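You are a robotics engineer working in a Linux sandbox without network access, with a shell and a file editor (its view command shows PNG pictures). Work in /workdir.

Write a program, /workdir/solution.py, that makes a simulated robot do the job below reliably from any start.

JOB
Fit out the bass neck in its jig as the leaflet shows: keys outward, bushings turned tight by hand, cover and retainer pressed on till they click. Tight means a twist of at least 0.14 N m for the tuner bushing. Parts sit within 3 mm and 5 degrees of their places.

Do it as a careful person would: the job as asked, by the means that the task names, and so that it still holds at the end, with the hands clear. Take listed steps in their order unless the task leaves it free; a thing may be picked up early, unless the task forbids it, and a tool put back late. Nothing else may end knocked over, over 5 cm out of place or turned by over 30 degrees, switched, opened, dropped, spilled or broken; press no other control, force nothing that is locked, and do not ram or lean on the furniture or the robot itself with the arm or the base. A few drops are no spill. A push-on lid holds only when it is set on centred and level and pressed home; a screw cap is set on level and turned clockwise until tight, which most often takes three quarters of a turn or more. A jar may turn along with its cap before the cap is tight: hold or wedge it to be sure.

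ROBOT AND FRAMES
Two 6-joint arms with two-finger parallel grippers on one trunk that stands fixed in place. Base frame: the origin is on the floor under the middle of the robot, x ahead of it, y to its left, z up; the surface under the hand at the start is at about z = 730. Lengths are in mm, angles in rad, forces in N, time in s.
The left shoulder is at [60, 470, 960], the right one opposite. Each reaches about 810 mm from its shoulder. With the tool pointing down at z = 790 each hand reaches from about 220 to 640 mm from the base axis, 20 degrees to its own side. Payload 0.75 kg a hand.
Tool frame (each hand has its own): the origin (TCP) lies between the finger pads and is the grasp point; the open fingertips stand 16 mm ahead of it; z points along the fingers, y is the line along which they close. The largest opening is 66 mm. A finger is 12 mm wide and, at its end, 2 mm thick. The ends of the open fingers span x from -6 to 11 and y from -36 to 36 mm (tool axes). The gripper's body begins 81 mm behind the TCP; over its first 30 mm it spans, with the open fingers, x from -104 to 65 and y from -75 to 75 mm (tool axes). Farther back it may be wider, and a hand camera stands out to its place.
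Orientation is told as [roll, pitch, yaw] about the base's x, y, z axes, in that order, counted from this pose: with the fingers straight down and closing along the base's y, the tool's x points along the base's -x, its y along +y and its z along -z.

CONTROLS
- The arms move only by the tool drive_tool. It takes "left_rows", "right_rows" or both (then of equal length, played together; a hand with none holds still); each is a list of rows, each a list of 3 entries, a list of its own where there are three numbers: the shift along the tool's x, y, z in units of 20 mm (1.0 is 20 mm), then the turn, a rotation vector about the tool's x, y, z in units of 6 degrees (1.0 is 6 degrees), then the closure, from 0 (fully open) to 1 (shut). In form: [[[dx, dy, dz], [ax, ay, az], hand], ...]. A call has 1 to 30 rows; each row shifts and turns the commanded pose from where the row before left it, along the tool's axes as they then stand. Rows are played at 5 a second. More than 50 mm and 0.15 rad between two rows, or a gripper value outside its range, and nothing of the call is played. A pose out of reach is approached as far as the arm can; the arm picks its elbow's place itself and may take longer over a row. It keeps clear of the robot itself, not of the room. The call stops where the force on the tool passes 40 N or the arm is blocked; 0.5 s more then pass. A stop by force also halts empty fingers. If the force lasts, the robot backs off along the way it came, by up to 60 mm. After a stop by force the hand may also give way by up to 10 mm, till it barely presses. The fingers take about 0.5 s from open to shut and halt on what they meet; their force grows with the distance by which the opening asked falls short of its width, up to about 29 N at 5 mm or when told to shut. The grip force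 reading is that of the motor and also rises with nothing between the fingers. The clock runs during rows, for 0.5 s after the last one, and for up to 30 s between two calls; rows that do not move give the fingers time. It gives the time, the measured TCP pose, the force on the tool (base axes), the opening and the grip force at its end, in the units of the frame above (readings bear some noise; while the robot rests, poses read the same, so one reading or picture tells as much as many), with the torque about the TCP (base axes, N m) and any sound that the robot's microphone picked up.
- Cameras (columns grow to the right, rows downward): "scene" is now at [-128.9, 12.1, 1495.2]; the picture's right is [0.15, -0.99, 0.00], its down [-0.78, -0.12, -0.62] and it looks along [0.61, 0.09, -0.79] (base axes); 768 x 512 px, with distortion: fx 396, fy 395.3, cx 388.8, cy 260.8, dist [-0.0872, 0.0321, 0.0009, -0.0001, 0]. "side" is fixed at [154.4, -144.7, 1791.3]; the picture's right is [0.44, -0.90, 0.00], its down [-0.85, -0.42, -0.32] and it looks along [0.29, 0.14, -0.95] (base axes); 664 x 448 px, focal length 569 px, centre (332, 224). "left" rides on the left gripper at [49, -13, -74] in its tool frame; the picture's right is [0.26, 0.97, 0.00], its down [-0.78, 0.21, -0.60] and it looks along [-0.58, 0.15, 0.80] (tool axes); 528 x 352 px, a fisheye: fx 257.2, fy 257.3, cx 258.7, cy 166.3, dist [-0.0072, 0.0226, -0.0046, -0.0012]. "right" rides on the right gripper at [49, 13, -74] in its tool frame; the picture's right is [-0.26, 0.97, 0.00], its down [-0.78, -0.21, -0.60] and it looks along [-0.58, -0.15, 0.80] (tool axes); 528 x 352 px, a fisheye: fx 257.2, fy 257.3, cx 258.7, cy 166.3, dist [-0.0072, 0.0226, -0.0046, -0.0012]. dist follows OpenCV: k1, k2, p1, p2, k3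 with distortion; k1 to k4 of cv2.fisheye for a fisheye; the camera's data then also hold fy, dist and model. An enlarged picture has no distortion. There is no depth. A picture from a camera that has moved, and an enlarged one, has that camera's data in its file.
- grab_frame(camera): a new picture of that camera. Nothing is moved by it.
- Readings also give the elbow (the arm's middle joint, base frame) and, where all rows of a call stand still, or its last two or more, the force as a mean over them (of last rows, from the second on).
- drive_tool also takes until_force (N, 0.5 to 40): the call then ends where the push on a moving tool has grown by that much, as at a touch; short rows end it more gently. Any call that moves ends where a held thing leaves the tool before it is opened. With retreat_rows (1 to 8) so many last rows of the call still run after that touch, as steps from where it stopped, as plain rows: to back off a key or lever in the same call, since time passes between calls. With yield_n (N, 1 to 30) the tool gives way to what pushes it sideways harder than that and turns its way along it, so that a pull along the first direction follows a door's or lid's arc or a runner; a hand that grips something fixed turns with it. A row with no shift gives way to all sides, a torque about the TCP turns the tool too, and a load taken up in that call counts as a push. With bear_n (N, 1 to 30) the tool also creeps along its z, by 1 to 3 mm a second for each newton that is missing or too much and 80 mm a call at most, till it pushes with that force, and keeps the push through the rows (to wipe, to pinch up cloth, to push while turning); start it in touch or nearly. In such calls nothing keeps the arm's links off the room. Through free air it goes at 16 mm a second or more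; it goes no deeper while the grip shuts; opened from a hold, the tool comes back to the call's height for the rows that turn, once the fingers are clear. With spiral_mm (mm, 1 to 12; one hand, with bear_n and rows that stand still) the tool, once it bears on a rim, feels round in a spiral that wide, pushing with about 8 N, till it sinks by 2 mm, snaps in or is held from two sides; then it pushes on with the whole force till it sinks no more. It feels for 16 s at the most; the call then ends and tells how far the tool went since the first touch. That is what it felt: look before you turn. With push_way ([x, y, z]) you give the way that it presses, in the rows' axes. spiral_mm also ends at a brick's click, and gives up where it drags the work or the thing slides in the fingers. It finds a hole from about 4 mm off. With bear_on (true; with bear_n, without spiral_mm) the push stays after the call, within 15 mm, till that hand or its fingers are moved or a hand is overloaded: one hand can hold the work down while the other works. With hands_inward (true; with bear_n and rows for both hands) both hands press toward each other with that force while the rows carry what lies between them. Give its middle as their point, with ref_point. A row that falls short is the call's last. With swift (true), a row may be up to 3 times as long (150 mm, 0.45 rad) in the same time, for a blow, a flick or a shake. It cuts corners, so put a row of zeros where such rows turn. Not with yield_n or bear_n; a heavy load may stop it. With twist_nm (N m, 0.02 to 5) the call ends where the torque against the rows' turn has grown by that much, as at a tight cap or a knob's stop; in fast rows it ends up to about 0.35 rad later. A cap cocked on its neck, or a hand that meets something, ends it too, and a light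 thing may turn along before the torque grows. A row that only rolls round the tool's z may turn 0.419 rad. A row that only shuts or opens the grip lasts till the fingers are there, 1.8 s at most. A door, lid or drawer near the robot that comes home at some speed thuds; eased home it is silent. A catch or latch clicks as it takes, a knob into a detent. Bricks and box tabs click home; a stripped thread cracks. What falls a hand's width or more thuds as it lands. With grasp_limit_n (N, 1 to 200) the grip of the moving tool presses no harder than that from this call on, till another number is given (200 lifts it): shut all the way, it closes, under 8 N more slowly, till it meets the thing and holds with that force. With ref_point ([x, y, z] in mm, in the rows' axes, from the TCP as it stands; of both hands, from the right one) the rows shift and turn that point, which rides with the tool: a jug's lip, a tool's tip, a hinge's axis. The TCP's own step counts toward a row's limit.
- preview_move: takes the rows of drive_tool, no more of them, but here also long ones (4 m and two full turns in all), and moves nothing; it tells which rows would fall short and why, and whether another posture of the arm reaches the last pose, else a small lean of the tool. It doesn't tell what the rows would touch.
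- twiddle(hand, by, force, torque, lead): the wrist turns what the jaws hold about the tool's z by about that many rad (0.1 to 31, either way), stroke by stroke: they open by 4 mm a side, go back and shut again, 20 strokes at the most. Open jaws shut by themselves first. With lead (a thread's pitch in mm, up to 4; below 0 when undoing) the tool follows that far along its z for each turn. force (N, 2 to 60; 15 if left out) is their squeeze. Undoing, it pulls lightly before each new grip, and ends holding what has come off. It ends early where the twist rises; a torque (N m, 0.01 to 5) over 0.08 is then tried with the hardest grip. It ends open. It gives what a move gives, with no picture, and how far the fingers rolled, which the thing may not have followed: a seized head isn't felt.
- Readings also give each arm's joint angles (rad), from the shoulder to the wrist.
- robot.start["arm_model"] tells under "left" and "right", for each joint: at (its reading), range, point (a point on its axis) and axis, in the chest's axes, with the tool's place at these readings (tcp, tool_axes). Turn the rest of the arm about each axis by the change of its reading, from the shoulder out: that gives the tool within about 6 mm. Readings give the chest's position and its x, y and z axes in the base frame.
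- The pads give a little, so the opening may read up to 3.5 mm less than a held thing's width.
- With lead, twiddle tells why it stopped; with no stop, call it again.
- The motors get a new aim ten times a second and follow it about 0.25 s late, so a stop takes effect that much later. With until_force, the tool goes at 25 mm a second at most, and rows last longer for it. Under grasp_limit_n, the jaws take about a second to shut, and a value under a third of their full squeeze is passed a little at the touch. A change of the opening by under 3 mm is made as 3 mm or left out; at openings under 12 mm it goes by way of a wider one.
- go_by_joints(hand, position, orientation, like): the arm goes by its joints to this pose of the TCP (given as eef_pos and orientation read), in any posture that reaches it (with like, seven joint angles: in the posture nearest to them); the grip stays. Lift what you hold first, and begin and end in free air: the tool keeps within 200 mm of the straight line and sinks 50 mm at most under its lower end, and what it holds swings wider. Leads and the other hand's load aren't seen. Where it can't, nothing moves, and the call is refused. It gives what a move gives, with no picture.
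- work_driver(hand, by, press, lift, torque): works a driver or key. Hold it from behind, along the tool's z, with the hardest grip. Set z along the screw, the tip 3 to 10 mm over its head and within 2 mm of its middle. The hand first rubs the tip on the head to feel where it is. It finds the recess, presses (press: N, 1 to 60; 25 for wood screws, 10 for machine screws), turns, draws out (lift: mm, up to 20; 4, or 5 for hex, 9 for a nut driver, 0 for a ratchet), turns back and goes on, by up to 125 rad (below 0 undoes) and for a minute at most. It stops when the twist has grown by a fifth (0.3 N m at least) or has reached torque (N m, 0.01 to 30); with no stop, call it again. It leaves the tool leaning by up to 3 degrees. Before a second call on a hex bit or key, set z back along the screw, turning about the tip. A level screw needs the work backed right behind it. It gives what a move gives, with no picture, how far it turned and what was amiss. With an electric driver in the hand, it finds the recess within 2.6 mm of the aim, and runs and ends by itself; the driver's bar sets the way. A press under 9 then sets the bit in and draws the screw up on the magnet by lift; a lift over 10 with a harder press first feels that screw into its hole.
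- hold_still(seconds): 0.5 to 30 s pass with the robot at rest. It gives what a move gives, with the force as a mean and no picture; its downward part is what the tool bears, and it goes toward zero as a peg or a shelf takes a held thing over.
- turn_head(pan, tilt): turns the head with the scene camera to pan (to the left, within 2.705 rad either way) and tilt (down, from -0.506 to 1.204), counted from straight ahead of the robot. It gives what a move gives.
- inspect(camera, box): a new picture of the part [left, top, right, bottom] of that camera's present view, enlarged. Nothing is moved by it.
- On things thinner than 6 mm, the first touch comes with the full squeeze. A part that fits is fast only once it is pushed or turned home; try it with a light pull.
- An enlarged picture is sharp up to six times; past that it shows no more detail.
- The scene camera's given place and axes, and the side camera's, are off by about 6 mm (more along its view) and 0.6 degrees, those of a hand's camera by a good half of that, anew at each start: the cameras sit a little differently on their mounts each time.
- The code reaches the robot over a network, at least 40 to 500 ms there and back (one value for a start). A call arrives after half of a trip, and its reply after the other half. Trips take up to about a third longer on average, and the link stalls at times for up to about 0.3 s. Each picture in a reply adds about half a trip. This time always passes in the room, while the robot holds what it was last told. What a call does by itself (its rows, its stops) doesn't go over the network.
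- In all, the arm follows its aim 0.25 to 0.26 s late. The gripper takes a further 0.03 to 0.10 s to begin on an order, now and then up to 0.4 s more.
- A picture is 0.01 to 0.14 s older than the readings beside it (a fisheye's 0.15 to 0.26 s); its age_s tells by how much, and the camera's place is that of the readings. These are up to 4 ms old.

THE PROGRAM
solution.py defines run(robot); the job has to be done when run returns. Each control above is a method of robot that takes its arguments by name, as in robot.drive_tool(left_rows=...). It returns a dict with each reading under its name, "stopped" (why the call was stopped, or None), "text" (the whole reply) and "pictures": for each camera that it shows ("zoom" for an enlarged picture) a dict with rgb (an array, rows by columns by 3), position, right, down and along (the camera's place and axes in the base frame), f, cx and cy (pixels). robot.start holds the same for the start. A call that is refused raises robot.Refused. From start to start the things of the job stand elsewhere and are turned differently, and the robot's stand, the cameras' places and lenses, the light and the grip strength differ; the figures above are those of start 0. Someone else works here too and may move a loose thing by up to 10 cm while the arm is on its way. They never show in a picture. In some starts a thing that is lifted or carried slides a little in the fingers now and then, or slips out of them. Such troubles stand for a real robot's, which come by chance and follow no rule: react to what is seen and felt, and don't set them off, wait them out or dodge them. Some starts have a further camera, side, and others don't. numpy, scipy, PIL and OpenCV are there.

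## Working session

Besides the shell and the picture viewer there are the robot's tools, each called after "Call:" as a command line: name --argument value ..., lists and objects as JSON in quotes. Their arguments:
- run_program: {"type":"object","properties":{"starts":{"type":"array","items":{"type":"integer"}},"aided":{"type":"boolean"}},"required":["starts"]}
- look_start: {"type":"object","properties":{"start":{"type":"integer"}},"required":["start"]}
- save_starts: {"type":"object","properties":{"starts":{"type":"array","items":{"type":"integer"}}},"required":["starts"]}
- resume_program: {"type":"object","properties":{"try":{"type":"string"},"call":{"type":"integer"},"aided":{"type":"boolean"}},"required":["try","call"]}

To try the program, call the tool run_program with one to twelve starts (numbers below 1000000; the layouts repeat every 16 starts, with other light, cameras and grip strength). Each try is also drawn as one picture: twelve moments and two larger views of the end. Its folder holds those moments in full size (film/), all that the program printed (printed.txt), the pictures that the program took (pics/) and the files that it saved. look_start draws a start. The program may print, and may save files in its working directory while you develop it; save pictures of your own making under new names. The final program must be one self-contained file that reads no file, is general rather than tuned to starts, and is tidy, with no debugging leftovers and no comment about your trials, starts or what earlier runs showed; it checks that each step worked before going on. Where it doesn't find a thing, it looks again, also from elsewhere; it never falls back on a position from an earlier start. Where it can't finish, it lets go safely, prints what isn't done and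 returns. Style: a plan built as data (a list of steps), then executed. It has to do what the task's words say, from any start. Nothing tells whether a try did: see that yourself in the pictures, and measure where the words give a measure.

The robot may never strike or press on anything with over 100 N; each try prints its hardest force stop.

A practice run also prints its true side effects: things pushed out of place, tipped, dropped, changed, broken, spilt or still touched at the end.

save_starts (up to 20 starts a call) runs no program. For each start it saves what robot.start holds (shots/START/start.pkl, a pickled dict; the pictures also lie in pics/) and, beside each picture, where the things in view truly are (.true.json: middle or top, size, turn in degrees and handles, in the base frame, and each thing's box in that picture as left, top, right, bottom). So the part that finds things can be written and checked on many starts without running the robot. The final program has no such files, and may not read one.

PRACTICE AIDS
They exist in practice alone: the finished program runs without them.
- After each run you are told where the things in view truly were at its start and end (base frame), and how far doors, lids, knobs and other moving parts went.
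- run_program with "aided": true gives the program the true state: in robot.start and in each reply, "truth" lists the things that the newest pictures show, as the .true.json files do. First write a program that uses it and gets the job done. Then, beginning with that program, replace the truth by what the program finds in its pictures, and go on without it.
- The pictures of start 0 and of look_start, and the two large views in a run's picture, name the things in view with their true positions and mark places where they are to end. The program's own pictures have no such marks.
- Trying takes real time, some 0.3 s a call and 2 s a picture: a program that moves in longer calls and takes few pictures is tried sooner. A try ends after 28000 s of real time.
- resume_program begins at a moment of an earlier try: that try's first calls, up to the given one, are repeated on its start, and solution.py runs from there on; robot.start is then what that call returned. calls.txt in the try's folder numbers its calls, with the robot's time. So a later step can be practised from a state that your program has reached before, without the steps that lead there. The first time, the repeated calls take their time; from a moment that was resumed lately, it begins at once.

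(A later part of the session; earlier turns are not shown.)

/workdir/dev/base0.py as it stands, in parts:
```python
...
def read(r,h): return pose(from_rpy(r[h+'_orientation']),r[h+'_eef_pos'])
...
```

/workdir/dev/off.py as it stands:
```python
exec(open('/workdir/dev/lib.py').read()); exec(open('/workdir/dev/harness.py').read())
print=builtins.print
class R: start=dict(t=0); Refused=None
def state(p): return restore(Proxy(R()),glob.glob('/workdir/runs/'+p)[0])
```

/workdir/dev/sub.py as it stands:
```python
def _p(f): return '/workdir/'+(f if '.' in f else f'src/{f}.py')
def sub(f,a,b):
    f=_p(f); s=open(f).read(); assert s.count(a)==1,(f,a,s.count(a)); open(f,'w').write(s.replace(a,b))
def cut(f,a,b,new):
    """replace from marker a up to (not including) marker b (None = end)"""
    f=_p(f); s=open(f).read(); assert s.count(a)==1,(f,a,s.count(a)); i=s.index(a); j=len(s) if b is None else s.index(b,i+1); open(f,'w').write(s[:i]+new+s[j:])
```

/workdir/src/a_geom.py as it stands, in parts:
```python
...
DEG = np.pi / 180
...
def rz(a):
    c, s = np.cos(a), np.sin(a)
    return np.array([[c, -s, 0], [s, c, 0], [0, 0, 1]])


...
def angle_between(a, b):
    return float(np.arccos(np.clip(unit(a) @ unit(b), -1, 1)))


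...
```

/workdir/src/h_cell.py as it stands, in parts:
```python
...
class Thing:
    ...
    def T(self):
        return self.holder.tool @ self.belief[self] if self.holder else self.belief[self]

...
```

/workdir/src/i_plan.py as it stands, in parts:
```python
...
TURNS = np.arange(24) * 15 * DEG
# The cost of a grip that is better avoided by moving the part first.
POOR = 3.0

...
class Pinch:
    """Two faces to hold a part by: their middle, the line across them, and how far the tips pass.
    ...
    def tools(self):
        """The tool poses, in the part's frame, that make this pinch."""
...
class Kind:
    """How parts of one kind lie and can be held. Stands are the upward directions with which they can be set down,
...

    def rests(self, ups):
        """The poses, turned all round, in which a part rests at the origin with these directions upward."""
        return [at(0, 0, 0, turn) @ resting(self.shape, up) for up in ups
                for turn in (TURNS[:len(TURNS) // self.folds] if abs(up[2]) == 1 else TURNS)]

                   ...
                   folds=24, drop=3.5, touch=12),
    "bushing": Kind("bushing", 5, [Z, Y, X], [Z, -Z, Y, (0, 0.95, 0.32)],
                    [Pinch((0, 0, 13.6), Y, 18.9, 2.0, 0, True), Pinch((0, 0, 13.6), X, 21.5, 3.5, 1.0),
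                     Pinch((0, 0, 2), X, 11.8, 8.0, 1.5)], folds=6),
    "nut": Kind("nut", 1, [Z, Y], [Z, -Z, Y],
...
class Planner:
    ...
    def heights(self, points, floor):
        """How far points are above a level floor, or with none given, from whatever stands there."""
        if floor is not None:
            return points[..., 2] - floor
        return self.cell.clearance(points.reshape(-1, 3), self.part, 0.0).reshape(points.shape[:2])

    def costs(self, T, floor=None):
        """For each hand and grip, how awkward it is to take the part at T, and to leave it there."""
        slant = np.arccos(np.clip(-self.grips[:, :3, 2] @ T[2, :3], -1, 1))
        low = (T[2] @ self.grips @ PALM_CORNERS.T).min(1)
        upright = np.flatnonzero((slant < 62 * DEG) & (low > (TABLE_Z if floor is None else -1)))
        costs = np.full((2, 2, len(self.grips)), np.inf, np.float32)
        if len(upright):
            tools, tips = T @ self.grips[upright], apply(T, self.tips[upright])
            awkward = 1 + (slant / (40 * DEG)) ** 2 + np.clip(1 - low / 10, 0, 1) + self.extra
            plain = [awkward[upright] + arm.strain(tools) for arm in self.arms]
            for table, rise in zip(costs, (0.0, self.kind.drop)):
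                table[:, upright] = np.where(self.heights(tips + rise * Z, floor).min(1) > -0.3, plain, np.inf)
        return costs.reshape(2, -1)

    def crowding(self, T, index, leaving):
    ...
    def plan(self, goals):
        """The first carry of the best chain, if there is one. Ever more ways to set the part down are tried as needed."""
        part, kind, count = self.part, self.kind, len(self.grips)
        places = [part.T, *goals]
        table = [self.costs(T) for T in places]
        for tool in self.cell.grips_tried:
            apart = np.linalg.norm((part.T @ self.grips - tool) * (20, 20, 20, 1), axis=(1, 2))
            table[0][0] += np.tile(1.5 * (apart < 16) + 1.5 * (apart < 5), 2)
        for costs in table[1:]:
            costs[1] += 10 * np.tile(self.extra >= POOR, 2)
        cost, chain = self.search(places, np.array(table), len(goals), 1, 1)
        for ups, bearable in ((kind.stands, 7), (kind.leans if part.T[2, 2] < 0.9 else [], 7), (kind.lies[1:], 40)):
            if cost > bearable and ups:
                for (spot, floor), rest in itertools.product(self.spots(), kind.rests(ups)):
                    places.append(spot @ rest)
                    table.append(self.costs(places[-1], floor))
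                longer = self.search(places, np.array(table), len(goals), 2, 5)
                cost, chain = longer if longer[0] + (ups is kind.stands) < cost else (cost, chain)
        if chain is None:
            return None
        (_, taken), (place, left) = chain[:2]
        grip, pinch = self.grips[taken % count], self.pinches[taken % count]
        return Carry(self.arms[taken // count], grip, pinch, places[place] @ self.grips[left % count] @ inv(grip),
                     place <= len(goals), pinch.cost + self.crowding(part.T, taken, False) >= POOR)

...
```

```bash
cd /workdir; python3 - <<'E'
exec(open('/workdir/dev/sub.py').read())
# A planner
sub('i_plan','''    "bushing": Kind("bushing", 5, [Z, Y, X], [Z, -Z, Y, (0, 0.95, 0.32)],
                    [Pinch((0, 0, 13.6), Y, 18.9, 2.0, 0, True), Pinch((0, 0, 13.6), X, 21.5, 3.5, 1.0),
                     Pinch((0, 0, 2), X, 11.8, 8.0, 1.5)], folds=6),''','''    "bushing": Kind("bushing", 5, [Z, Y], [Z, -Z, Y, (0, 0.95, 0.32)],
                    [Pinch((0, 0, 13.6), Y, 18.9, 2.0, 0, True), Pinch((0, 0, 13.6), X, 21.5, 3.5, POOR),
                     Pinch((0, 0, 2), X, 11.8, 8.0, POOR)], leans=[X], folds=6),''')
sub('i_plan','''                table[:, upright] = np.where(self.heights(tips + rise * Z, floor).min(1) > -0.3, plain, np.inf)
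''','''                table[:, upright] = np.where(self.heights(tips + rise * Z, floor).min(1) > -0.3, plain, np.inf)
            costs[0][:, upright] += ROLLED_GRIP * (np.abs(tools[:, 2, 1]) > 0.4)
''')
sub('i_plan','''# The cost of a grip that is better avoided by moving the part first.
POOR = 3.0''','''# The costs of a grip that is better avoided by moving the part first, and of one with a finger far below the other.
POOR, ROLLED_GRIP = 3.0, 15.0''')
sub('i_plan','''        for ups, bearable in ((kind.stands, 7), (kind.leans if part.T[2, 2] < 0.9 else [], 7), (kind.lies[1:], 40)):''',
'''        leans = [up for up in kind.leans if part.T[2, 2] < 0.9 and kind.tip_over(part.T[2, :3], up) > 35 * DEG]
        for ups, bearable in ((kind.stands, 7), (leans, 7), (kind.lies[1:], 40)):''')
sub('i_plan','''    def rests(self, ups):''','''    def tip_over(self, up, other):
        """The least angle by which a part has to be tipped to change one upward direction for another."""
        return min(angle_between(rz(2 * np.pi * k / self.folds) @ up, np.array(other)) for k in range(self.folds))

    def rests(self, ups):''')
E
for U in 2 3; do U=$U python3 dev/pl.py bushing 10 $U > /tmp/pl$U.txt 2>&1 & done; wait; cat /tmp/pl2.txt /tmp/pl3.txt
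```

```text
L13 [  34. -124.    9.] up[0. 1. 0.] yaw37  L10>29:52c3.0~(71) R21>50:48c3.0~(0) R5>5:51c0(0) 13s
L15 [ -25. -336.    9.] up[0. 1. 0.] yaw-96  R5>24:51c3.0~(71) R46>25:42c3.0~(0) R5>5:51c0(0) 11s
L11 [  62. -375.    9.] up[0. 1. 0.] yaw139  R10>9:43c3.0~(71) R31>40:40c3.0~(0) R5>5:47c0(0) 13s
L14 [ 47. -97.   9.] up[0. 1. 0.] yaw-171  L50>40:53c3.0~(0) R10>10:54c0(0) 2s
L7 [  19. -104.    9.] up[0. 1. 0.] yaw-87  R50>40:45c3.0~(0) R5>5:50c0(0) 1s
L7 [ 101. -351.    9.] up[0. 1. 0.] yaw40  R40>50:54c3.0~(0) R5>5:50c0(0) 1s
L9 [ 216. -130.    9.] up[0. 1. 0.] yaw154  R15>15:58c3.0~(90) R40>50:45c3.0~(0) R5>5:44c0(0) 9s
L1 [  64. -362.    9.] up[0. 1. 0.] yaw69  R35>55:46c3.0~(0) R0>0:45c0(0) 2s
L2 [ -50. -117.    9.] up[0. 1. 0.] yaw40  R50>40:45c3.0~(0) R0>0:44c0(0) 2s
L9 [ -39. -319.    9.] up[0. 1. 0.] yaw12  R35>55:44c3.0~(0) R5>5:45c0(0) 1s
L12 [  28. -140.    6.] up[0.  1.  0.3] yaw-127  R31>40:54c3.0~(0) R10>10:52c0(0) 2s
L9 [  -8. -155.    6.] up[0.  1.  0.3] yaw46  R31>40:44c3.0~(0) R0>0:46c0(0) 1s
L6 [  51. -106.    6.] up[0.  1.  0.3] yaw-125  L21>50:49c3.0~(0) R15>15:49c0(0) 1s
L7 [   5. -205.    6.] up[0.  1.  0.3] yaw120  R16>55:54c3.0~(0) R5>5:50c0(0) 1s
L10 [ 102. -383.    6.] up[0.  1.  0.3] yaw-80  R41>30:44c3.0~(0) R5>5:44c0(0) 1s
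L2 [ 202. -368.    6.] up[0.  1.  0.3] yaw27  R33>50:41c0(0) 2s
L8 [  10. -351.    6.] up[0.  1.  0.3] yaw-16  R46>25:45c3.0~(0) R10>10:53c0(0) 2s
L6 [213. -71.   6.] up[0.  1.  0.3] yaw-76  !FAIL[213. -71.   6.][0.  0.9 0.3] 5s
L15 [ -39. -189.    6.] up[0.  1.  0.3] yaw148  L26>45:48c3.0~(0) R5>5:51c0(0) 2s
L12 [ 116. -358.    6.] up[0.  1.  0.3] yaw-63  R21>50:43c3.0~(0) R10>10:52c0(0) 2s
```

```bash
cd /workdir; wc -l src/*; ls dev backup; cat dev/mk; cat dev/sub.py
```

```text
   122 src/a_geom.py
   142 src/b_shape.py
   175 src/c_view.py
    78 src/d_kin.py
   155 src/e_parts.py
    52 src/f_belief.py
   216 src/g_arm.py
   292 src/h_cell.py
   224 src/i_plan.py
   438 src/j_survey.py
   231 src/k_hands.py
   126 src/l_spanner.py
   241 src/m_job.py
    44 src/n_run.py
  2536 total
backup:
src_059
src_061

dev:
B0.pkl
B1.pkl
B10.pkl
B11.pkl
B12.pkl
B13.pkl
B14.pkl
B15.pkl
B2.pkl
B3.pkl
B4.pkl
B5.pkl
B6.pkl
B7.pkl
B8.pkl
B9.pkl
D0.pkl
D1.pkl
D10.pkl
D11.pkl
D12.pkl
D13.pkl
D14.pkl
D15.pkl
D2.pkl
D3.pkl
D4.pkl
D5.pkl
D6.pkl
D7.pkl
D8.pkl
D9.pkl
K.pkl
P012.pkl
V012.pkl
b16.py
base0.py
c16
c16.py
common.py
drops.py
e1.py
e10.py
e11.py
e12.py
e13.py
e14.py
e15.py
e16.py
e17.py
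e18.py
e19.py
e2.py
e20.py
e21.py
e22.py
e23.py
e24.py
e26.py
e27.py
e28.py
e29.py
e3.py
e4.py
e5.py
e6.py
e7.py
e8.py
e9.py
fake.py
flat.py
harness.py
id2.py
idt.py
jl.py
k12.py
kf012.py
kin0.py
lf
lg
lib.py
m1.py
m2.py
m3.pkl
m3.py
m4.py
m5.py
m6.py
mk
mos.py
off.py
ortho.py
ov
p16.py
pl.py
plot.py
raw
s16.py
state_L0.pkl
state_L1.pkl
state_L10.pkl
state_L11.pkl
state_L12.pkl
state_L13.pkl
state_L14.pkl
state_L15.pkl
state_L2.pkl
state_L3.pkl
state_L4.pkl
state_L5.pkl
state_L6.pkl
state_L7.pkl
state_L8.pkl
state_L9.pkl
sub.py
sum16
tiles.py
turns.py
views012.py
#!/bin/bash
# mk EXPERIMENT.py : solution.py = sources + harness + experiment
cd /workdir; { for f in src/[a-y]_*.py dev/harness.py "$@"; do cat $f; echo; echo; done; } > solution.py; python -c "import ast;ast.parse(open('/workdir/solution.py').read())"
def _p(f): return '/workdir/'+(f if '.' in f else f'src/{f}.py')
def sub(f,a,b):
    f=_p(f); s=open(f).read(); assert s.count(a)==1,(f,a,s.count(a)); open(f,'w').write(s.replace(a,b))
def cut(f,a,b,new):
    """replace from marker a up to (not including) marker b (None = end)"""
    f=_p(f); s=open(f).read(); assert s.count(a)==1,(f,a,s.count(a)); i=s.index(a); j=len(s) if b is None else s.index(b,i+1); open(f,'w').write(s[:i]+new+s[j:])
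```

```bash
cd /workdir; cat src/j_survey.py src/k_hands.py
```

```text
# ------------------------------------------------------------- finding things

# The kinds of loose parts, with about the area in square millimetres that each shows.
LOOSE = {"tuner": 1100, "washer": 250, "bushing": 185, "nut": 300, "cover": 450, "retainer": 150}
# Upward directions of parts that lean on something. Round parts need only one for each tilt.
ASLANT = [rz(2 * np.pi * k / n) @ ry(tilt * DEG) @ Z for tilt, n in ((18, 6), (36, 10)) for k in range(n)]
ROLLED = [rx(tilt * DEG) @ Z for tilt in range(14, 180, 14)]
LEANS = {"tuner": ASLANT, "washer": ROLLED[:6], "bushing": ROLLED, "nut": ASLANT, "cover": ASLANT, "retainer": ROLLED}
TILES = [np.array([x, y, 0.0]) for x in (-35, 115, 265, 415) for y in range(-540, 461, 200)]
TILE_HALF, TILE_PIXELS, MAT_HEIGHT = (80, 105), np.array([64, 43]), 740.0
HEAD_SPOT = np.array([JIG_X, -250, 0])


class Chart:
    """The edges of a view by their direction, laid out on a level grid a little above a point."""

    def __init__(self, view, foot, half, pixel, margin):
        self.view, self.centre, self.pixel = view, foot + 8 * Z, pixel
        self.half, self.margin = (np.array(half) / pixel).astype(int), int(margin / pixel)
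        dx, dy = (cv2.Sobel(view.image, -1, *order) / 8 for order in ((1, 0), (0, 1)))
        xx, yy, xy = (dx * dx).sum(2), (dy * dy).sum(2), (dx * dy).sum(2)
        contrast = ((xx + yy) / 2 + np.hypot((xx - yy) / 2, xy)) / (2.5 + 0.05 * view.image.mean(2)) ** 2
        strength, angle = view.gate * contrast / (1 + contrast), np.arctan2(2 * xy, xx - yy)
        xs, ys = (np.arange(-n, n + 1) * pixel for n in self.half + self.margin)
        uv = view.project(self.centre + np.stack(np.meshgrid(xs, ys, 0.0, indexing="ij"), -1)[:, :, 0])
        slack = np.ones((1 + 2 * int(0.6 * pixel * view.f[0] / length(view.eye - self.centre) + 0.5),) * 2)
        maps = np.array([view.sample(uv, cv2.dilate(strength * np.maximum(np.cos(angle - k * np.pi / 4), 0) ** 2, slack))
                         for k in range(8)])
        self.maps = (maps - 0.6 * maps.mean(0)) * view.within(uv)

    def scores(self, shape, T):
        """How well the edges fit a shape at T, for each shift on the grid; both main directions have to fit."""
        trace, eye = Trace(self.view, shape, T, most=90), self.view.eye
        rays = apply(T, trace.points) - eye
        cells = (eye + rays * (self.centre[2] - eye[2]) / rays[:, 2:] - self.centre)[:, :2] / self.pixel
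        cells = np.clip(cells.round().astype(int) + self.margin, 0, 2 * self.margin)
        doubled = (trace.normals @ (1, 1j)) ** 2
        turns = (np.angle(doubled) * 4 / np.pi).round().astype(int) % 8
        crosswise = ((doubled * np.conj(doubled @ trace.span)).real < 0).astype(int)
        totals, (rows, columns) = np.zeros((2, *(2 * self.half + 1)), np.float32), 2 * self.half + 1
        for (i, j), k, half, span in zip(cells, turns, crosswise, trace.span):
            cv2.scaleAdd(self.maps[k, i:i + rows, j:j + columns], span, totals[half], totals[half])
        means = totals / (np.bincount(crosswise, trace.span, 2)[:, None, None] + 1e-6).astype(np.float32)
        return 0.7 * means.min(0) + 0.3 * means.max(0)

    def best(self, shape, poses, count, least):
        """The best places for a shape in one of these poses, each with its score."""
        scores = np.array([self.scores(shape, T) for T in poses])
        top = scores.max(0)
        peaks = np.argwhere((top >= cv2.dilate(top, np.ones((13, 13)))) & (top > least))
        return [(top[i, j], shifted(poses[scores[:, i, j].argmax()], np.r_[((i, j) - self.half) * self.pixel, 0]))
                for i, j in sorted(peaks, key=lambda peak: -top[tuple(peak)])[:count]]


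def outlines(view, shape, foot, half):
    """The best places for a large shape that lies flat near a point."""
    middle = shape.rows[:, :3].mean(0) * (1, 1, 0)
    poses = [at(*foot, turn) @ at(*-middle) for turn in np.arange(0, 360, 1.5) * DEG]
    return [T for _, T in Chart(view, foot, half, 4.0, 600).best(shape, poses, 3, 0.0)]


def narrowed(views, shape, T, cov, known=()):
    """A shape's fit to several views, one after the other."""
    backed = span = 0.0
    for view in views:
        fit = match(view, shape, T, cov + spread(0.2, 0.2, 0.02, 0.02), known)
        if fit.score > 0.4 and fit.span > 150:
            drive = (fit.information + np.linalg.inv(3 * cov)) @ gap(T, fit.T)
            cov = np.linalg.inv(np.linalg.inv(cov) + fit.information)
            T = nudged(T, cov @ drive)
        backed, span = backed + fit.score * fit.span, span + fit.span
    return Fit(T, np.linalg.inv(cov), backed / (span + 1e-9), span)


def turnings(kind, up, foot):
    """Poses of a shape that rests at a point, turned all round in steps that suit its size."""
    shape = SHAPES[kind]
    period = 2 * np.pi / (KINDS[kind].folds if abs(up[2]) == 1 else 1)
    count = int(np.ceil(period / np.clip(4 / shape.radius, 3 * DEG, 20 * DEG)))
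    return [at(*foot, period * k / count) @ resting(shape, up) for k in range(count)]


def square(size):
    return np.ones((2 * int(size / 2) + 1,) * 2, np.uint8)


def shades(view):
    """How grey and how black each pixel is, as the parts look from afar."""
    logs = np.log(view.image + 14)
    tint = logs - logs.mean(2, keepdims=True)
    return (1 / (1 + ((tint * tint).sum(2) / 0.15 ** 2) ** 3),
            (tint[..., 0] > tint[..., 1]) / (1 + (view.image.max(2) / 55) ** 8))


def sift(view, foot):
    """Keep only the edges beside grey or black."""
    scale = view.f[0] / length(view.eye - foot)
    odd = cv2.erode(np.maximum(*shades(view)).astype(np.float32), np.ones((int(0.5 * scale + 1),) * 2))
    view.gate = cv2.dilate(odd, np.ones((2 * int(1.2 * scale + 0.5) + 1,) * 2))


def explain(view, known):
    """Make a view blind to the edges of known things and to the jig's lettering."""
    view.blank(LABEL)
    for shape, T in known:
        trace = Trace(view, shape, T, [other for other in known if other[1] is not T], 4000)
        along = trace.normals[:, ::-1] * (1, -1) * trace.scale[:, None] * shape.step * 0.6
        cv2.polylines(view.blind, np.stack([trace.uv - along, trace.uv + along], 1).round().astype(np.int32), False, 1, 3)


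def foot_of(shape, T):
    """The point under a shape's middle at the height of its lowest corner."""
    return np.r_[apply(T, shape.middle)[:2], apply(T, shape.corners)[:, 2].min()]


def grounded(kind, T, eye, known):
    """A part seen at T, moved along the line of sight on to what bears it; and whether that is level there."""
    shape = SHAPES[kind]
    middle, foot = apply(T, shape.middle), foot_of(shape, T)[2]
    levels = [place[2, 3] + top for other, place in known if other is SHAPES["neck"] for top in (BOARD_Z, HEAD_Z)]
    for level in sorted(levels + [PLATE_Z, POCKET_Z, 0.0, TABLE_Z] + [PEG_Z] * (kind == "washer"), reverse=True):
        shift = (eye - middle) * (level - foot) / (eye - middle)[2]
        under = np.r_[(middle + shift)[:2], level - 0.5]
        if any(other.inside(apply(inv(place), [under]))[0] for other, place in known):
            break
    return shifted(T, shift), np.abs(under[[0, 0, 1, 1]] - MAT).min() > 0.7 * shape.radius


def is_holder(kind, middle):
    """Whether what looks like a part with its middle here is rather the holder of another kind."""
    return any(length(middle[:2] - place) < 5 for other, places in HOLDERS.items() if other != kind for place in places)


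class Sighting:
    """A part that a picture may show; worth is the length of its edges that is found beyond chance."""

    def __init__(self, kind, view, fit, cov, level):
        self.kind, self.shape, self.view, self.cov, self.level = kind, SHAPES[kind], view, cov, level
        self.thing = None
        self.take(fit)

    def take(self, fit):
        self.T, self.score, self.worth = fit.T, fit.score, (fit.score - 0.25) * fit.span * (1 + 0.15 * self.level)
        self.foot = foot_of(self.shape, fit.T)


def sightings(view, foot, half, kinds, known, thorough):
    """What a sifted view may show of parts round a point: upright ones, or with more thoroughness
    also lying and then leaning ones."""
    chart = Chart(view, foot, half, 1.0, 70)
    if (chart.maps.max(0)[55:-55, 55:-55] > 0.4).sum() < 60:
        return []
    found = []
    for kind in kinds:
        shape, lies = SHAPES[kind], KINDS[kind].lies[:None if thorough else 1]
        leans = LEANS[kind][:0 if thorough < 2 else None]
        guesses = [(*guess, k < len(lies)) for k, up in enumerate(lies + leans)
                   for guess in chart.best(shape, turnings(kind, up, foot), 6, 0.22)]
        for _, T, rests in sorted(guesses, key=lambda guess: -guess[0] - 0.03 * guess[2])[:12 + 6 * thorough]:
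            T, level = grounded(kind, T, view.eye, known)
            middle, level = apply(T, shape.middle), level and rests
            cov = about(middle, T, (1.5, 1.5, 0.2, 0.4, 0.4, 6) if level else (2, 2, 4, 6, 6, 6))
            if middle[0] > TABLE_X and not is_holder(kind, middle):
                fit = refine([view], shape, T, T, 3 * cov, known, (3.0, 2.0, 1.0))
                found.append(Sighting(kind, view, fit, cov, level))
    return found


def patches(view, foot, half, known, wanted):
    """Grey or black patches that nothing known accounts for, each taken for the likeliest kind of part."""
    scale, odd = view.f[0] / length(view.eye - foot), np.maximum(*shades(view)) > 0.5
    for shape, T in known:
        for _, _, corners in shape.solids[3 * (shape is SHAPES["kit"]):]:
            view.blank(apply(T, corners))
    odd = (odd & (cv2.dilate(view.blind, square(3 * scale)) == 0)).astype(np.uint8)
    odd = cv2.morphologyEx(cv2.morphologyEx(odd, cv2.MORPH_CLOSE, square(scale)), cv2.MORPH_OPEN, square(2.5 * scale))
    count, labels = cv2.connectedComponents(cv2.dilate(odd, square(8 * scale)))
    found = []
    for rows, columns in (np.nonzero((labels == k) & (odd > 0)) for k in range(1, count)):
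        area, black = len(rows) / scale ** 2, np.median(view.image[rows, columns].max(1)) < 60
        kind = min(LOOSE, key=lambda kind: abs(np.log(area / LOOSE[kind])) - 0.5 * (black and kind == "cover") - (kind in wanted))
        shape, ray = SHAPES[kind], view.T[:3, :3] @ np.r_[((columns.mean(), rows.mean()) - view.c) / view.f, 1]
        middle = view.eye + ray * (0.5 * shape.middle[2] - view.eye[2]) / ray[2]
        if area > 60 and (np.abs(middle - foot)[:2] < half).all() and middle[0] > MAT[0]:
            fit = Fit(at(*(middle - shape.middle)[:2], 0), None, 0.5, min(1.3 * area, 200))
            found.append(Sighting(kind, view, fit, spread(5, 5, 5, 5), False))
    return found


def distinct(seen, least):
    """The best of these sightings, each with edges of its own."""
    kept = []
    for one in sorted(seen, key=lambda one: -one.worth):
        if one.worth > least:
            eye = one.view.eye
            points = apply(one.T, one.shape.showing(apply(inv(one.T), eye))[::3, :3])
            taken = [other.shape.hides(apply(inv(other.T), points + (points - eye) * 0.2), apply(inv(other.T), eye), 1.5)
                     for other in kept]
            if np.sum(taken, 0).astype(bool).mean() < 0.3:
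                kept.append(one)
    return kept


def credible(one, views, known, least):
    """Whether a sighting lies where a part can lie, and edges of all directions back it up in views
    whose cameras may each be a little off."""
    corners = apply(one.T, one.shape.corners)
    contact = min(shape.clearance(apply(inv(T), corners), 5.0).min() for shape, T in known)
    housed = one.T[2, 2] > 0.8 and any(length(one.T[:2, 3] - place) < 6 for place in HOLLOWS.get(one.kind, ()))
    least -= 0.06 * (one.level and one.worth > 150)
    if not -2.5 - 8 * housed < contact < 3 or one.worth < 60 or one.score < least - 0.12 or one.foot[0] < TABLE_X:
        return False
    slack = spread(1.5, 1.5, 0.3, 0.3) * (one.shape.radius / 35) ** 2
    traces = [Trace(view, one.shape, match(view, one.shape, one.T, slack, known).T, known) for view in views]
    traces, weakest = [trace for trace in traces if len(trace.uv)], []
    for trace in traces:
        facing = (trace.normals @ np.array(across(TURNS[:12]))[:, :2].T) ** 2 * trace.span[:, None]
        weakest.append((trace.support() @ facing / (facing.sum(0) + 1e-9)).min())
    score, backers = rate(traces)[0], sum(rate([trace])[0] > least - 0.13 for trace in traces)
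    return score > least and backers >= min(2, len(traces)) and np.mean(weakest) > 0.6 * score


def plain(view, foot, kind, known):
    """The sighting of a part that one view shows beyond doubt to rest on a level place near a point, if there is one."""
    seen = sorted(sightings(view, foot, (15, 15), [kind], known, 1), key=lambda one: -one.worth)
    return [best for best in seen[:1] if best.level and best.score > 0.55 and best.worth > 80 and not any(
        one.worth > 0.75 * best.worth and abs(one.T[2, 2] - best.T[2, 2]) > 0.1 for one in seen)]


def identified(views, foot, expected, others, known):
    """The part that several views show best round a point, be it of the expected kind or of another."""
    seen = []
    for kinds in ([expected], others):
        guesses = [one for view in views for one in sightings(view, foot, (25, 25), kinds, known, 2)]
        for one in sorted(guesses, key=lambda one: -one.worth)[:14]:
            fits = [refine(views, one.shape, one.T, one.T, 6 * one.cov, known, (12.0, 8.0, 5.0, 3.0, 1.5)[k:]) for k in (0, 3)]
            one.take(max((narrowed(views, one.shape, fit.T, 0.1 * one.cov, known) for fit in fits), key=lambda fit: fit.score))
            if credible(one, views, known, FAINTEST[one.kind] + 0.08 if one.kind == expected else 0.53):
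                seen.append(one)
        seen.sort(key=lambda one: -one.worth * (1.5 if one.kind == expected else 1))
        if seen and (seen[0].score > 0.55 or seen[0].worth > 200):
            break
    return seen


class Scout(Cell):
    """Finding the kit and its parts. Leads are sightings that no hand's camera has confirmed yet.
    A mishap is a place round which a stray part may lie."""

    def __init__(self, robot):
        super().__init__(robot)
        self.leads, self.neck, self.white, self.mishap = [], None, None, None

    def known(self):
        return [(thing.shape, thing.T) for thing in self.things if thing.sure or thing.kind not in LOOSE]

    def forget(self, things):
        for thing in things:
            self.things.remove(thing)
            self.belief.forget(thing)

    def kit_fit(self, views, T, cov):
        return narrowed(views, self.kit.shape, T, cov, [(shape, T @ place) for shape, place in self.known()[1:]])

    def overview(self):
        """Find the kit with the head's camera; gives the whole picture and its enlarged tiles in the kit's frame,
        with their colours set so that the jig's plate is a light grey."""
        before = [] if self.kit_place is None else [self.kit_place]
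        for pan, tilt in ((0.0, 0.95), (0.3, 0.85), (-0.3, 0.85)):
< truncated lines 270-385 >
....neck))
        if not found or found.kind != part.kind:
            self.leads, self.mishap = [], None if part is self.neck else foot
            for thing in self.things:
                thing.sure = thing.fitted

    def scan(self, foot, kinds):
        """What a wide view from a hand shows of such parts round a point, beside those that are accounted for."""
        try:
            view = self.visit(foot, 120, 0, -25, size=None)
        except Trouble:
            return []
        supposed = [(thing.shape, thing.T) for thing in self.things]
        view.blank(LEAFLET)
        explain(view, supposed)
        return distinct(sightings(view, foot, TILE_HALF, kinds, supposed, 1), 12)

    def look_round(self, kind):
        """Search round the place of a mishap."""
        foot, self.mishap = self.mishap * (1, 1, 0), None
        for lead in self.scan(foot, [kind])[:3]:
            if lead.worth > 25 and self.examine(kind, lead.foot):
                break

    def sweep(self, kind):
        """Search the table with the hands' cameras, from the head outward."""
        for foot in sorted(TILES[:18], key=lambda foot: length(foot - HEAD_SPOT)):
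            seen = self.scan(foot, [kind])
            self.leads += seen
            if any(one.score > 0.55 and one.worth > 70 for one in seen):
                break

    def find(self, kind, but=()):
        """A loose part of this kind that a hand's camera has confirmed. Of clear leads, that nearest the head comes first."""
        def promise(lead):
            away = np.abs(lead.foot - HEAD_SPOT)[:2]
            worth = 80 if lead.worth > 35 and (away < (70, 120)).all() else min(lead.worth, 80)
            return worth * (5 if lead.kind == kind else 0.1 if lead.thing else 1) - 0.01 * length(away)

        if self.mishap is not None and kind in LOOSE:
            self.look_round(kind)
        for search, tries in ((None, 1), (self.survey, 6), (functools.partial(self.sweep, kind), 5)):
            if search:
                search()
            for k in range(tries + 1):
                for part in reversed(self.parts(kind)):
                    if part.sure and part not in but:
                        return part
                if self.leads and k < tries:
                    lead = max(self.leads, key=promise)
                    self.examine(lead.kind, lead.foot)
            if kind not in LOOSE and search:
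                break
        raise Trouble(f"no {kind} is found")
# ------------------------------------------------------------------- handling

ON_THE_FLAT = spread(5, 0.1, 0.2, 10)
NECK_WEIGHT = 7.0


def pushing(force):
    return np.array([0, 0, -force, 0, 0, 0.0])


class Hands(Scout):
    """Picking up, setting down and seating."""

    def pick(self, part, job):
        """Take a part by a grip and lift it; False if it lies otherwise than planned for."""
        arm, expected, width, touch = job.arm, part.T, job.pinch.width, KINDS[part.kind].touch
        _, opening, aside = self.leeway(part.T @ job.grip, width, part)
        arm.closure = 1 - opening / OPENING
        self.grips_tried.append(part.T @ job.grip)
        over = apply(part.T, part.shape.corners)[:, 2].max() - apply(part.T @ job.grip, tip_corners(0))[:, 2].min() + 3
        self.travel(arm, backed(part.T @ job.grip, max(over + 4, 24)))
        bias = np.zeros(3)
        for attempt in range(4):
            if not self.look(arm, apply(part.T, job.pinch.point), part, ON_THE_FLAT):
                raise Trouble(f"a {part.kind} is not where it was seen", part)
            moved = gap(expected, part.T)
            if length(moved[:3]) > 6 or length(moved[3:]) > 10 * DEG:
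                self.grips_tried.pop()
                return False
            arm.settle(backed(shifted(part.T @ job.grip, aside), 10 if opening > width + 18 else max(over, 8)), 1.0, 3)
            if attempt == 0:
                self.look(arm, apply(part.T, job.pinch.point), part, ON_THE_FLAT)
            tool = shifted(part.T @ job.grip, aside)
            lands = self.clearance(apply(shifted(tool, -1.5 * Z), tip_corners(width + 2)), part, 1.0).min() < 0
            arm.follow(arm.line(shifted(tool, -Z - bias), 5), pushing(4 * lands))
            if lands and arm.force[2] < 4:
                arm.follow([arm.joints(shifted(tool, -2 * Z - bias))] * 2, pushing(6))
            miss = gap(tool, arm.tool)[:3]
            closing = miss @ tool[:3, 1]
            highest = 1.4 + abs(tool[2, 0]) if lands else 1.0 if arm.force[2] > 5 else 1.5 + 0.3 * attempt
            if (abs(closing) < 2.3 + 0.4 * attempt and length((miss - closing * tool[:3, 1])[:2]) < 2.2 + 0.2 * attempt
                    and -3.2 < miss[2] < highest):
                break
            if miss[2] < 3.5:
                bias = np.clip(bias + 0.7 * miss, (-3, -3, -1), (3, 3, 0.5 if lands else 1.5))
            arm.move(backed(arm.tool, 14), 7)
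        else:
            raise Trouble(f"the fingers do not get round the {part.kind}")
        for force in (touch, touch + 5):
            arm.grip(0, min(force, 200))
            if arm.width < width + 0.8:
                break
        if abs(arm.width + 1.0 - width) > 2.5:
            raise Trouble(f"the fingers did not close on the {part.kind}", part)
        inside = inv(arm.tool) @ part.T
        inside[1, 3] -= apply(inside, job.pinch.point)[1]
        part.put(inside, about(apply(inside, job.pinch.point), inside, (1, 0.3, 0.7, 0.8, 4, 3)), arm)
        arm.held, arm.job, arm.taken_at = part, job, arm.tool
        arm.load = -pushing(NECK_WEIGHT * (part.kind == "neck"))
        arm.move(shifted(arm.tool, 22 * Z), 6)
        self.check_hold(arm)
        if touch < 200 and job.pinch.cost < POOR:
            arm.grip(0)
        return True

    def check_hold(self, arm, target=None, watcher=None, size=220):
        """See how the part sits in the fingers now."""
        part, inside = arm.held, self.belief[arm.held]
        pivot = apply(inside, arm.job.pinch.point)
        self.belief.fade(part, 1.0, about(pivot, inside, (0.15, 0.03, 0.1, 0.05, 0.5, 0.3)))
        slide = about(pivot, inside, (2.5, 0.3, 2, 1, 10, 6) if part.kind != "neck" else (3, 0.3, 2, 1.5, 3, 1))
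        if arm.width < arm.job.pinch.width - 4:
            raise Trouble(f"the {part.kind} has slipped from the fingers", part)
        if not self.look(watcher or arm, apply(arm.tool, pivot) if target is None else target, part, slide, size):
            raise Trouble(f"the {part.kind} is not in the fingers as it should be", part)

    def see(self, arm, part, slide=None):
        """Make out a part that has been let go: from where the hand is, or else from other sides."""
        if not self.look(arm, part.centre, part, slide):
            for swing, tilt in ((0, -10), (70, 10), (-70, 10)):
                if self.measure(self.visit(part.centre, 60, swing, tilt), part, FAINTEST[part.kind], slide).found:
                    return
            raise Trouble(f"the {part.kind} is not seen where it was put", part)

    def holding_at(self, arm, T, rise=0.0):
        """The tool's pose that has the held part at T, or so much above it."""
        return shifted(T, rise * Z) @ inv(self.belief[arm.held])

    def release(self, arm, T, cov):
        """Open the fingers and lift them off the part, which is then expected at T."""
        part = arm.held
        arm.load = np.zeros(6)
        arm.grip(arm.width + 9)
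        part.put(T, cov)
        arm.held = None
        arm.move(shifted(arm.tool, 28 * Z), 9)

    def free_rise(self, arm, T):
        """How near to T the fingertips let the held part come down."""
        return next((h for h in np.arange(0, 6, 0.5)
                     if self.room(self.holding_at(arm, T, h), arm.width, arm.held, cap=1.0) > 0), 6.0)

    def set_down(self, arm, T):
        """Stand the held part on a level place or a peg, and see how it comes to rest."""
        part = arm.held
        if any(np.allclose(T[:3, 3], peg[:3, 3], atol=0.1) for peg in WASHER_PEGS):
            self.seat(arm, T, PEG_TOP - PEG_Z, (2.2, 0.8), 2.5)
        else:
            self.travel(arm, self.holding_at(arm, T, 14))
            self.check_hold(arm)
            foot = apply(part.T, part.shape.corners)[:, 2].min() - apply(T, part.shape.corners)[:, 2].min()
            T = shifted(T, (part.T[2, 3] - T[2, 3] - foot) * Z)
            arm.move(self.holding_at(arm, T, self.free_rise(arm, T) - 0.7), 4)
        self.release(arm, shifted(T, (part.T[:3, 3] - T[:3, 3]) * (1, 1, 0)), spread(1.2, 0.1, 0.2, 3))
        if T[2, 2] < 0.995 or not self.look(arm, part.centre, part, ON_THE_FLAT):
            self.refind(part)

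    def bring(self, kind, goals):
        """Get a part into a hand that can take it to one of the goals, regrasping on the way."""
        put_off = []
        for _ in range(12):
            part = self.find(kind, put_off)
            job = Planner(self, part).plan(goals)
            least = -0.3 if job is None else 0.3 if job.poor else 1.0 if kind == "cover" else None
            if least and kind in LOOSE and self.shove(part, least):
                continue
            if job is None:
                put_off.append(part)
                if len(put_off) == len(self.parts(kind)):
                    raise Trouble(f"no way is seen to carry the {kind}", part)
            elif self.pick(part, job):
                if job.final:
                    return job.arm, part, job.goal
                self.set_down(job.arm, job.goal)
        raise Trouble(f"the {kind} could not be brought to its place")

    def let_go(self, arm):
        """Put back what a hand still holds, open it and lift it clear."""
        part, arm.trim = arm.held, np.zeros(6)
        if part and arm.width > arm.job.pinch.width - 4:
            with contextlib.suppress(Trouble):
                self.travel(arm, shifted(arm.taken_at, 20 * Z), 25)
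                arm.move(shifted(arm.taken_at, 0.5 * Z), 4)
        if part:
            part.put(part.T, spread(3, 1, 3, 3))
        arm.held, arm.load = None, np.zeros(6)
        arm.grip(max(arm.width, min(arm.width + 12, 40 + 26 * (part is self.neck))))
        arm.follow(arm.paced([arm.q, arm.raised(arm.tool, 40)], 10))

    def fingertip(self, point, part, stroke=0.0):
        """An arm and a pose with the tip of its shut fingers at a point, from which they can make a stroke."""
        def poses_for(arm):
            grid = np.array(list(itertools.product(range(-90, 91, 30), range(0, 46, 5))))
            poses = [tool_at(point, arm.heading(point) + a * DEG, b * DEG) @ at(-TIP[0] - 4.6 * (b > 0), 0, -TIP[2]) for a, b in grid]
            costs = ((grid / (90, 15)) ** 2).sum(1) + arm.strain(np.array([shifted(T, stroke) for T in poses]))
            return np.array(poses), costs

        return self.easiest(self.arms.values(), poses_for,
                            lambda T: min(self.room(shifted(T, share * stroke + Z), 0, part) for share in (0, 0.5, 1)) > 1.2)

    def shove(self, part, least):
        """Push a part that is hemmed in a little way into the open, lengthwise if it can be;
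        False if there is no way that gains it at least so much room."""
        corners, foot, radius = apply(part.T, part.shape.corners), foot_of(part.shape, part.T), part.shape.radius
        probes = np.vstack([ring(circle(radius + more), 5.0) for more in (5, 15)]) + foot

        def gain(way):
            free = min(self.clearance(corners + far * way + 2.5 * Z, part, 1.0).min() for far in (4, 10, 16, 22, 28)) > 0
            borne = self.clearance(ring(circle(radius), -4.0) + foot + 28 * way, part, 1.0).max() < 0
            more = np.mean(self.clearance(probes + 26 * way, part, 4.0) - self.clearance(probes, part, 4.0))
            return more if free and borne else -np.inf

        for way in sorted(across(TURNS), key=lambda way: -(gain(way) + 0.1) * np.ptp(corners @ way))[:6]:
            for height in np.arange(foot[2] + 2, corners[:, 2].max() - 2.5) if gain(way) > least else ():
                upper = corners[corners[:, 2] > height + 1]
                start = np.r_[upper.mean(0)[:2], height] - (radius + 9) * way
                stroke = (((upper - start) @ way).min() + 28) * way
                if self.clearance(np.vstack([ring(circle(7), 0.0) + start + share * stroke for share in (0, 0.5, 1)]), part, 2.0).min() > 0.7:
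                    try:
                        arm, T = self.fingertip(start, part, stroke)
                    except Trouble:
                        break
                    arm.closure = 1.0
                    self.travel(arm, shifted(T, 15 * Z))
                    self.bearings(arm, start)
                    arm.settle(T, 0.8, 3)
                    arm.move(shifted(T, stroke), 3)
                    arm.move(shifted(T, stroke - 5 * way + 30 * Z), 8)
                    self.refind(part)
                    return True
        return False

    def press(self, part, clicks):
        """Press on a part's top with shut fingers, harder and harder, till there have been so many clicks."""
        top = apply(part.T, part.shape.corners[:, 2].max() * Z)
        arm, T = self.fingertip(top, part)
        arm.closure = 1.0
        self.travel(arm, shifted(T, 20 * Z))
        self.bearings(arm, top)
        arm.settle(shifted(T, 5 * Z), 0.8, 4)
        arm.move(T, 3)
        for force in (6, 11, 16, 20, 24, 27, 30, 32):
            arm.follow([arm.joints(shifted(T, -Z))] * 2, pushing(force))
            if self.clicks >= clicks or length(arm.force) > 32:
                break
        arm.follow([arm.joints(T)] * 2)
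        arm.move(shifted(T, 25 * Z), 8)
        return arm

    def seat(self, arm, goal, rim, sinks, force=4.0):
        """Put the held part into its hole. It meets the rim so high above the goal and is in once it has sunk
        by the first of the sinks, or after a thorough search by the second."""
        part, mouth = arm.held, goal[:3, 3] + rim * Z
        self.travel(arm, self.holding_at(arm, goal, rim + 12))
        for attempt in range(4):
            self.check_hold(arm, mouth)
            arm.settle(self.holding_at(arm, goal, rim + 3.5), 0.8, 3, self.belief[part][:3, 3])
            self.check_hold(arm, mouth)
            arm.move(self.holding_at(arm, goal, rim - 1), 3)
            bias = np.zeros(3)
            for rounds in range(7):
                if mouth[2] - part.T[2, 3] > sinks[rounds > 2]:
                    return
                if part.T[2, 3] - mouth[2] > 6:
                    self.mishap = goal[:3, 3]
                    raise Trouble(f"something is in the way of the {part.kind}")
                search = (arm.stir, arm.wiggle)[rounds % 2]
                search(shifted(self.holding_at(arm, goal, rim - sinks[0] - 0.3), -bias), 1.6 + 0.25 * rounds, pushing(force))
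                bias[:2] = np.clip(bias + 0.6 * (part.T[:3, 3] - mouth), -2, 2)[:2]
            arm.move(shifted(arm.tool, 12 * Z), 4)
        raise Trouble(f"the {part.kind} does not go in")
```

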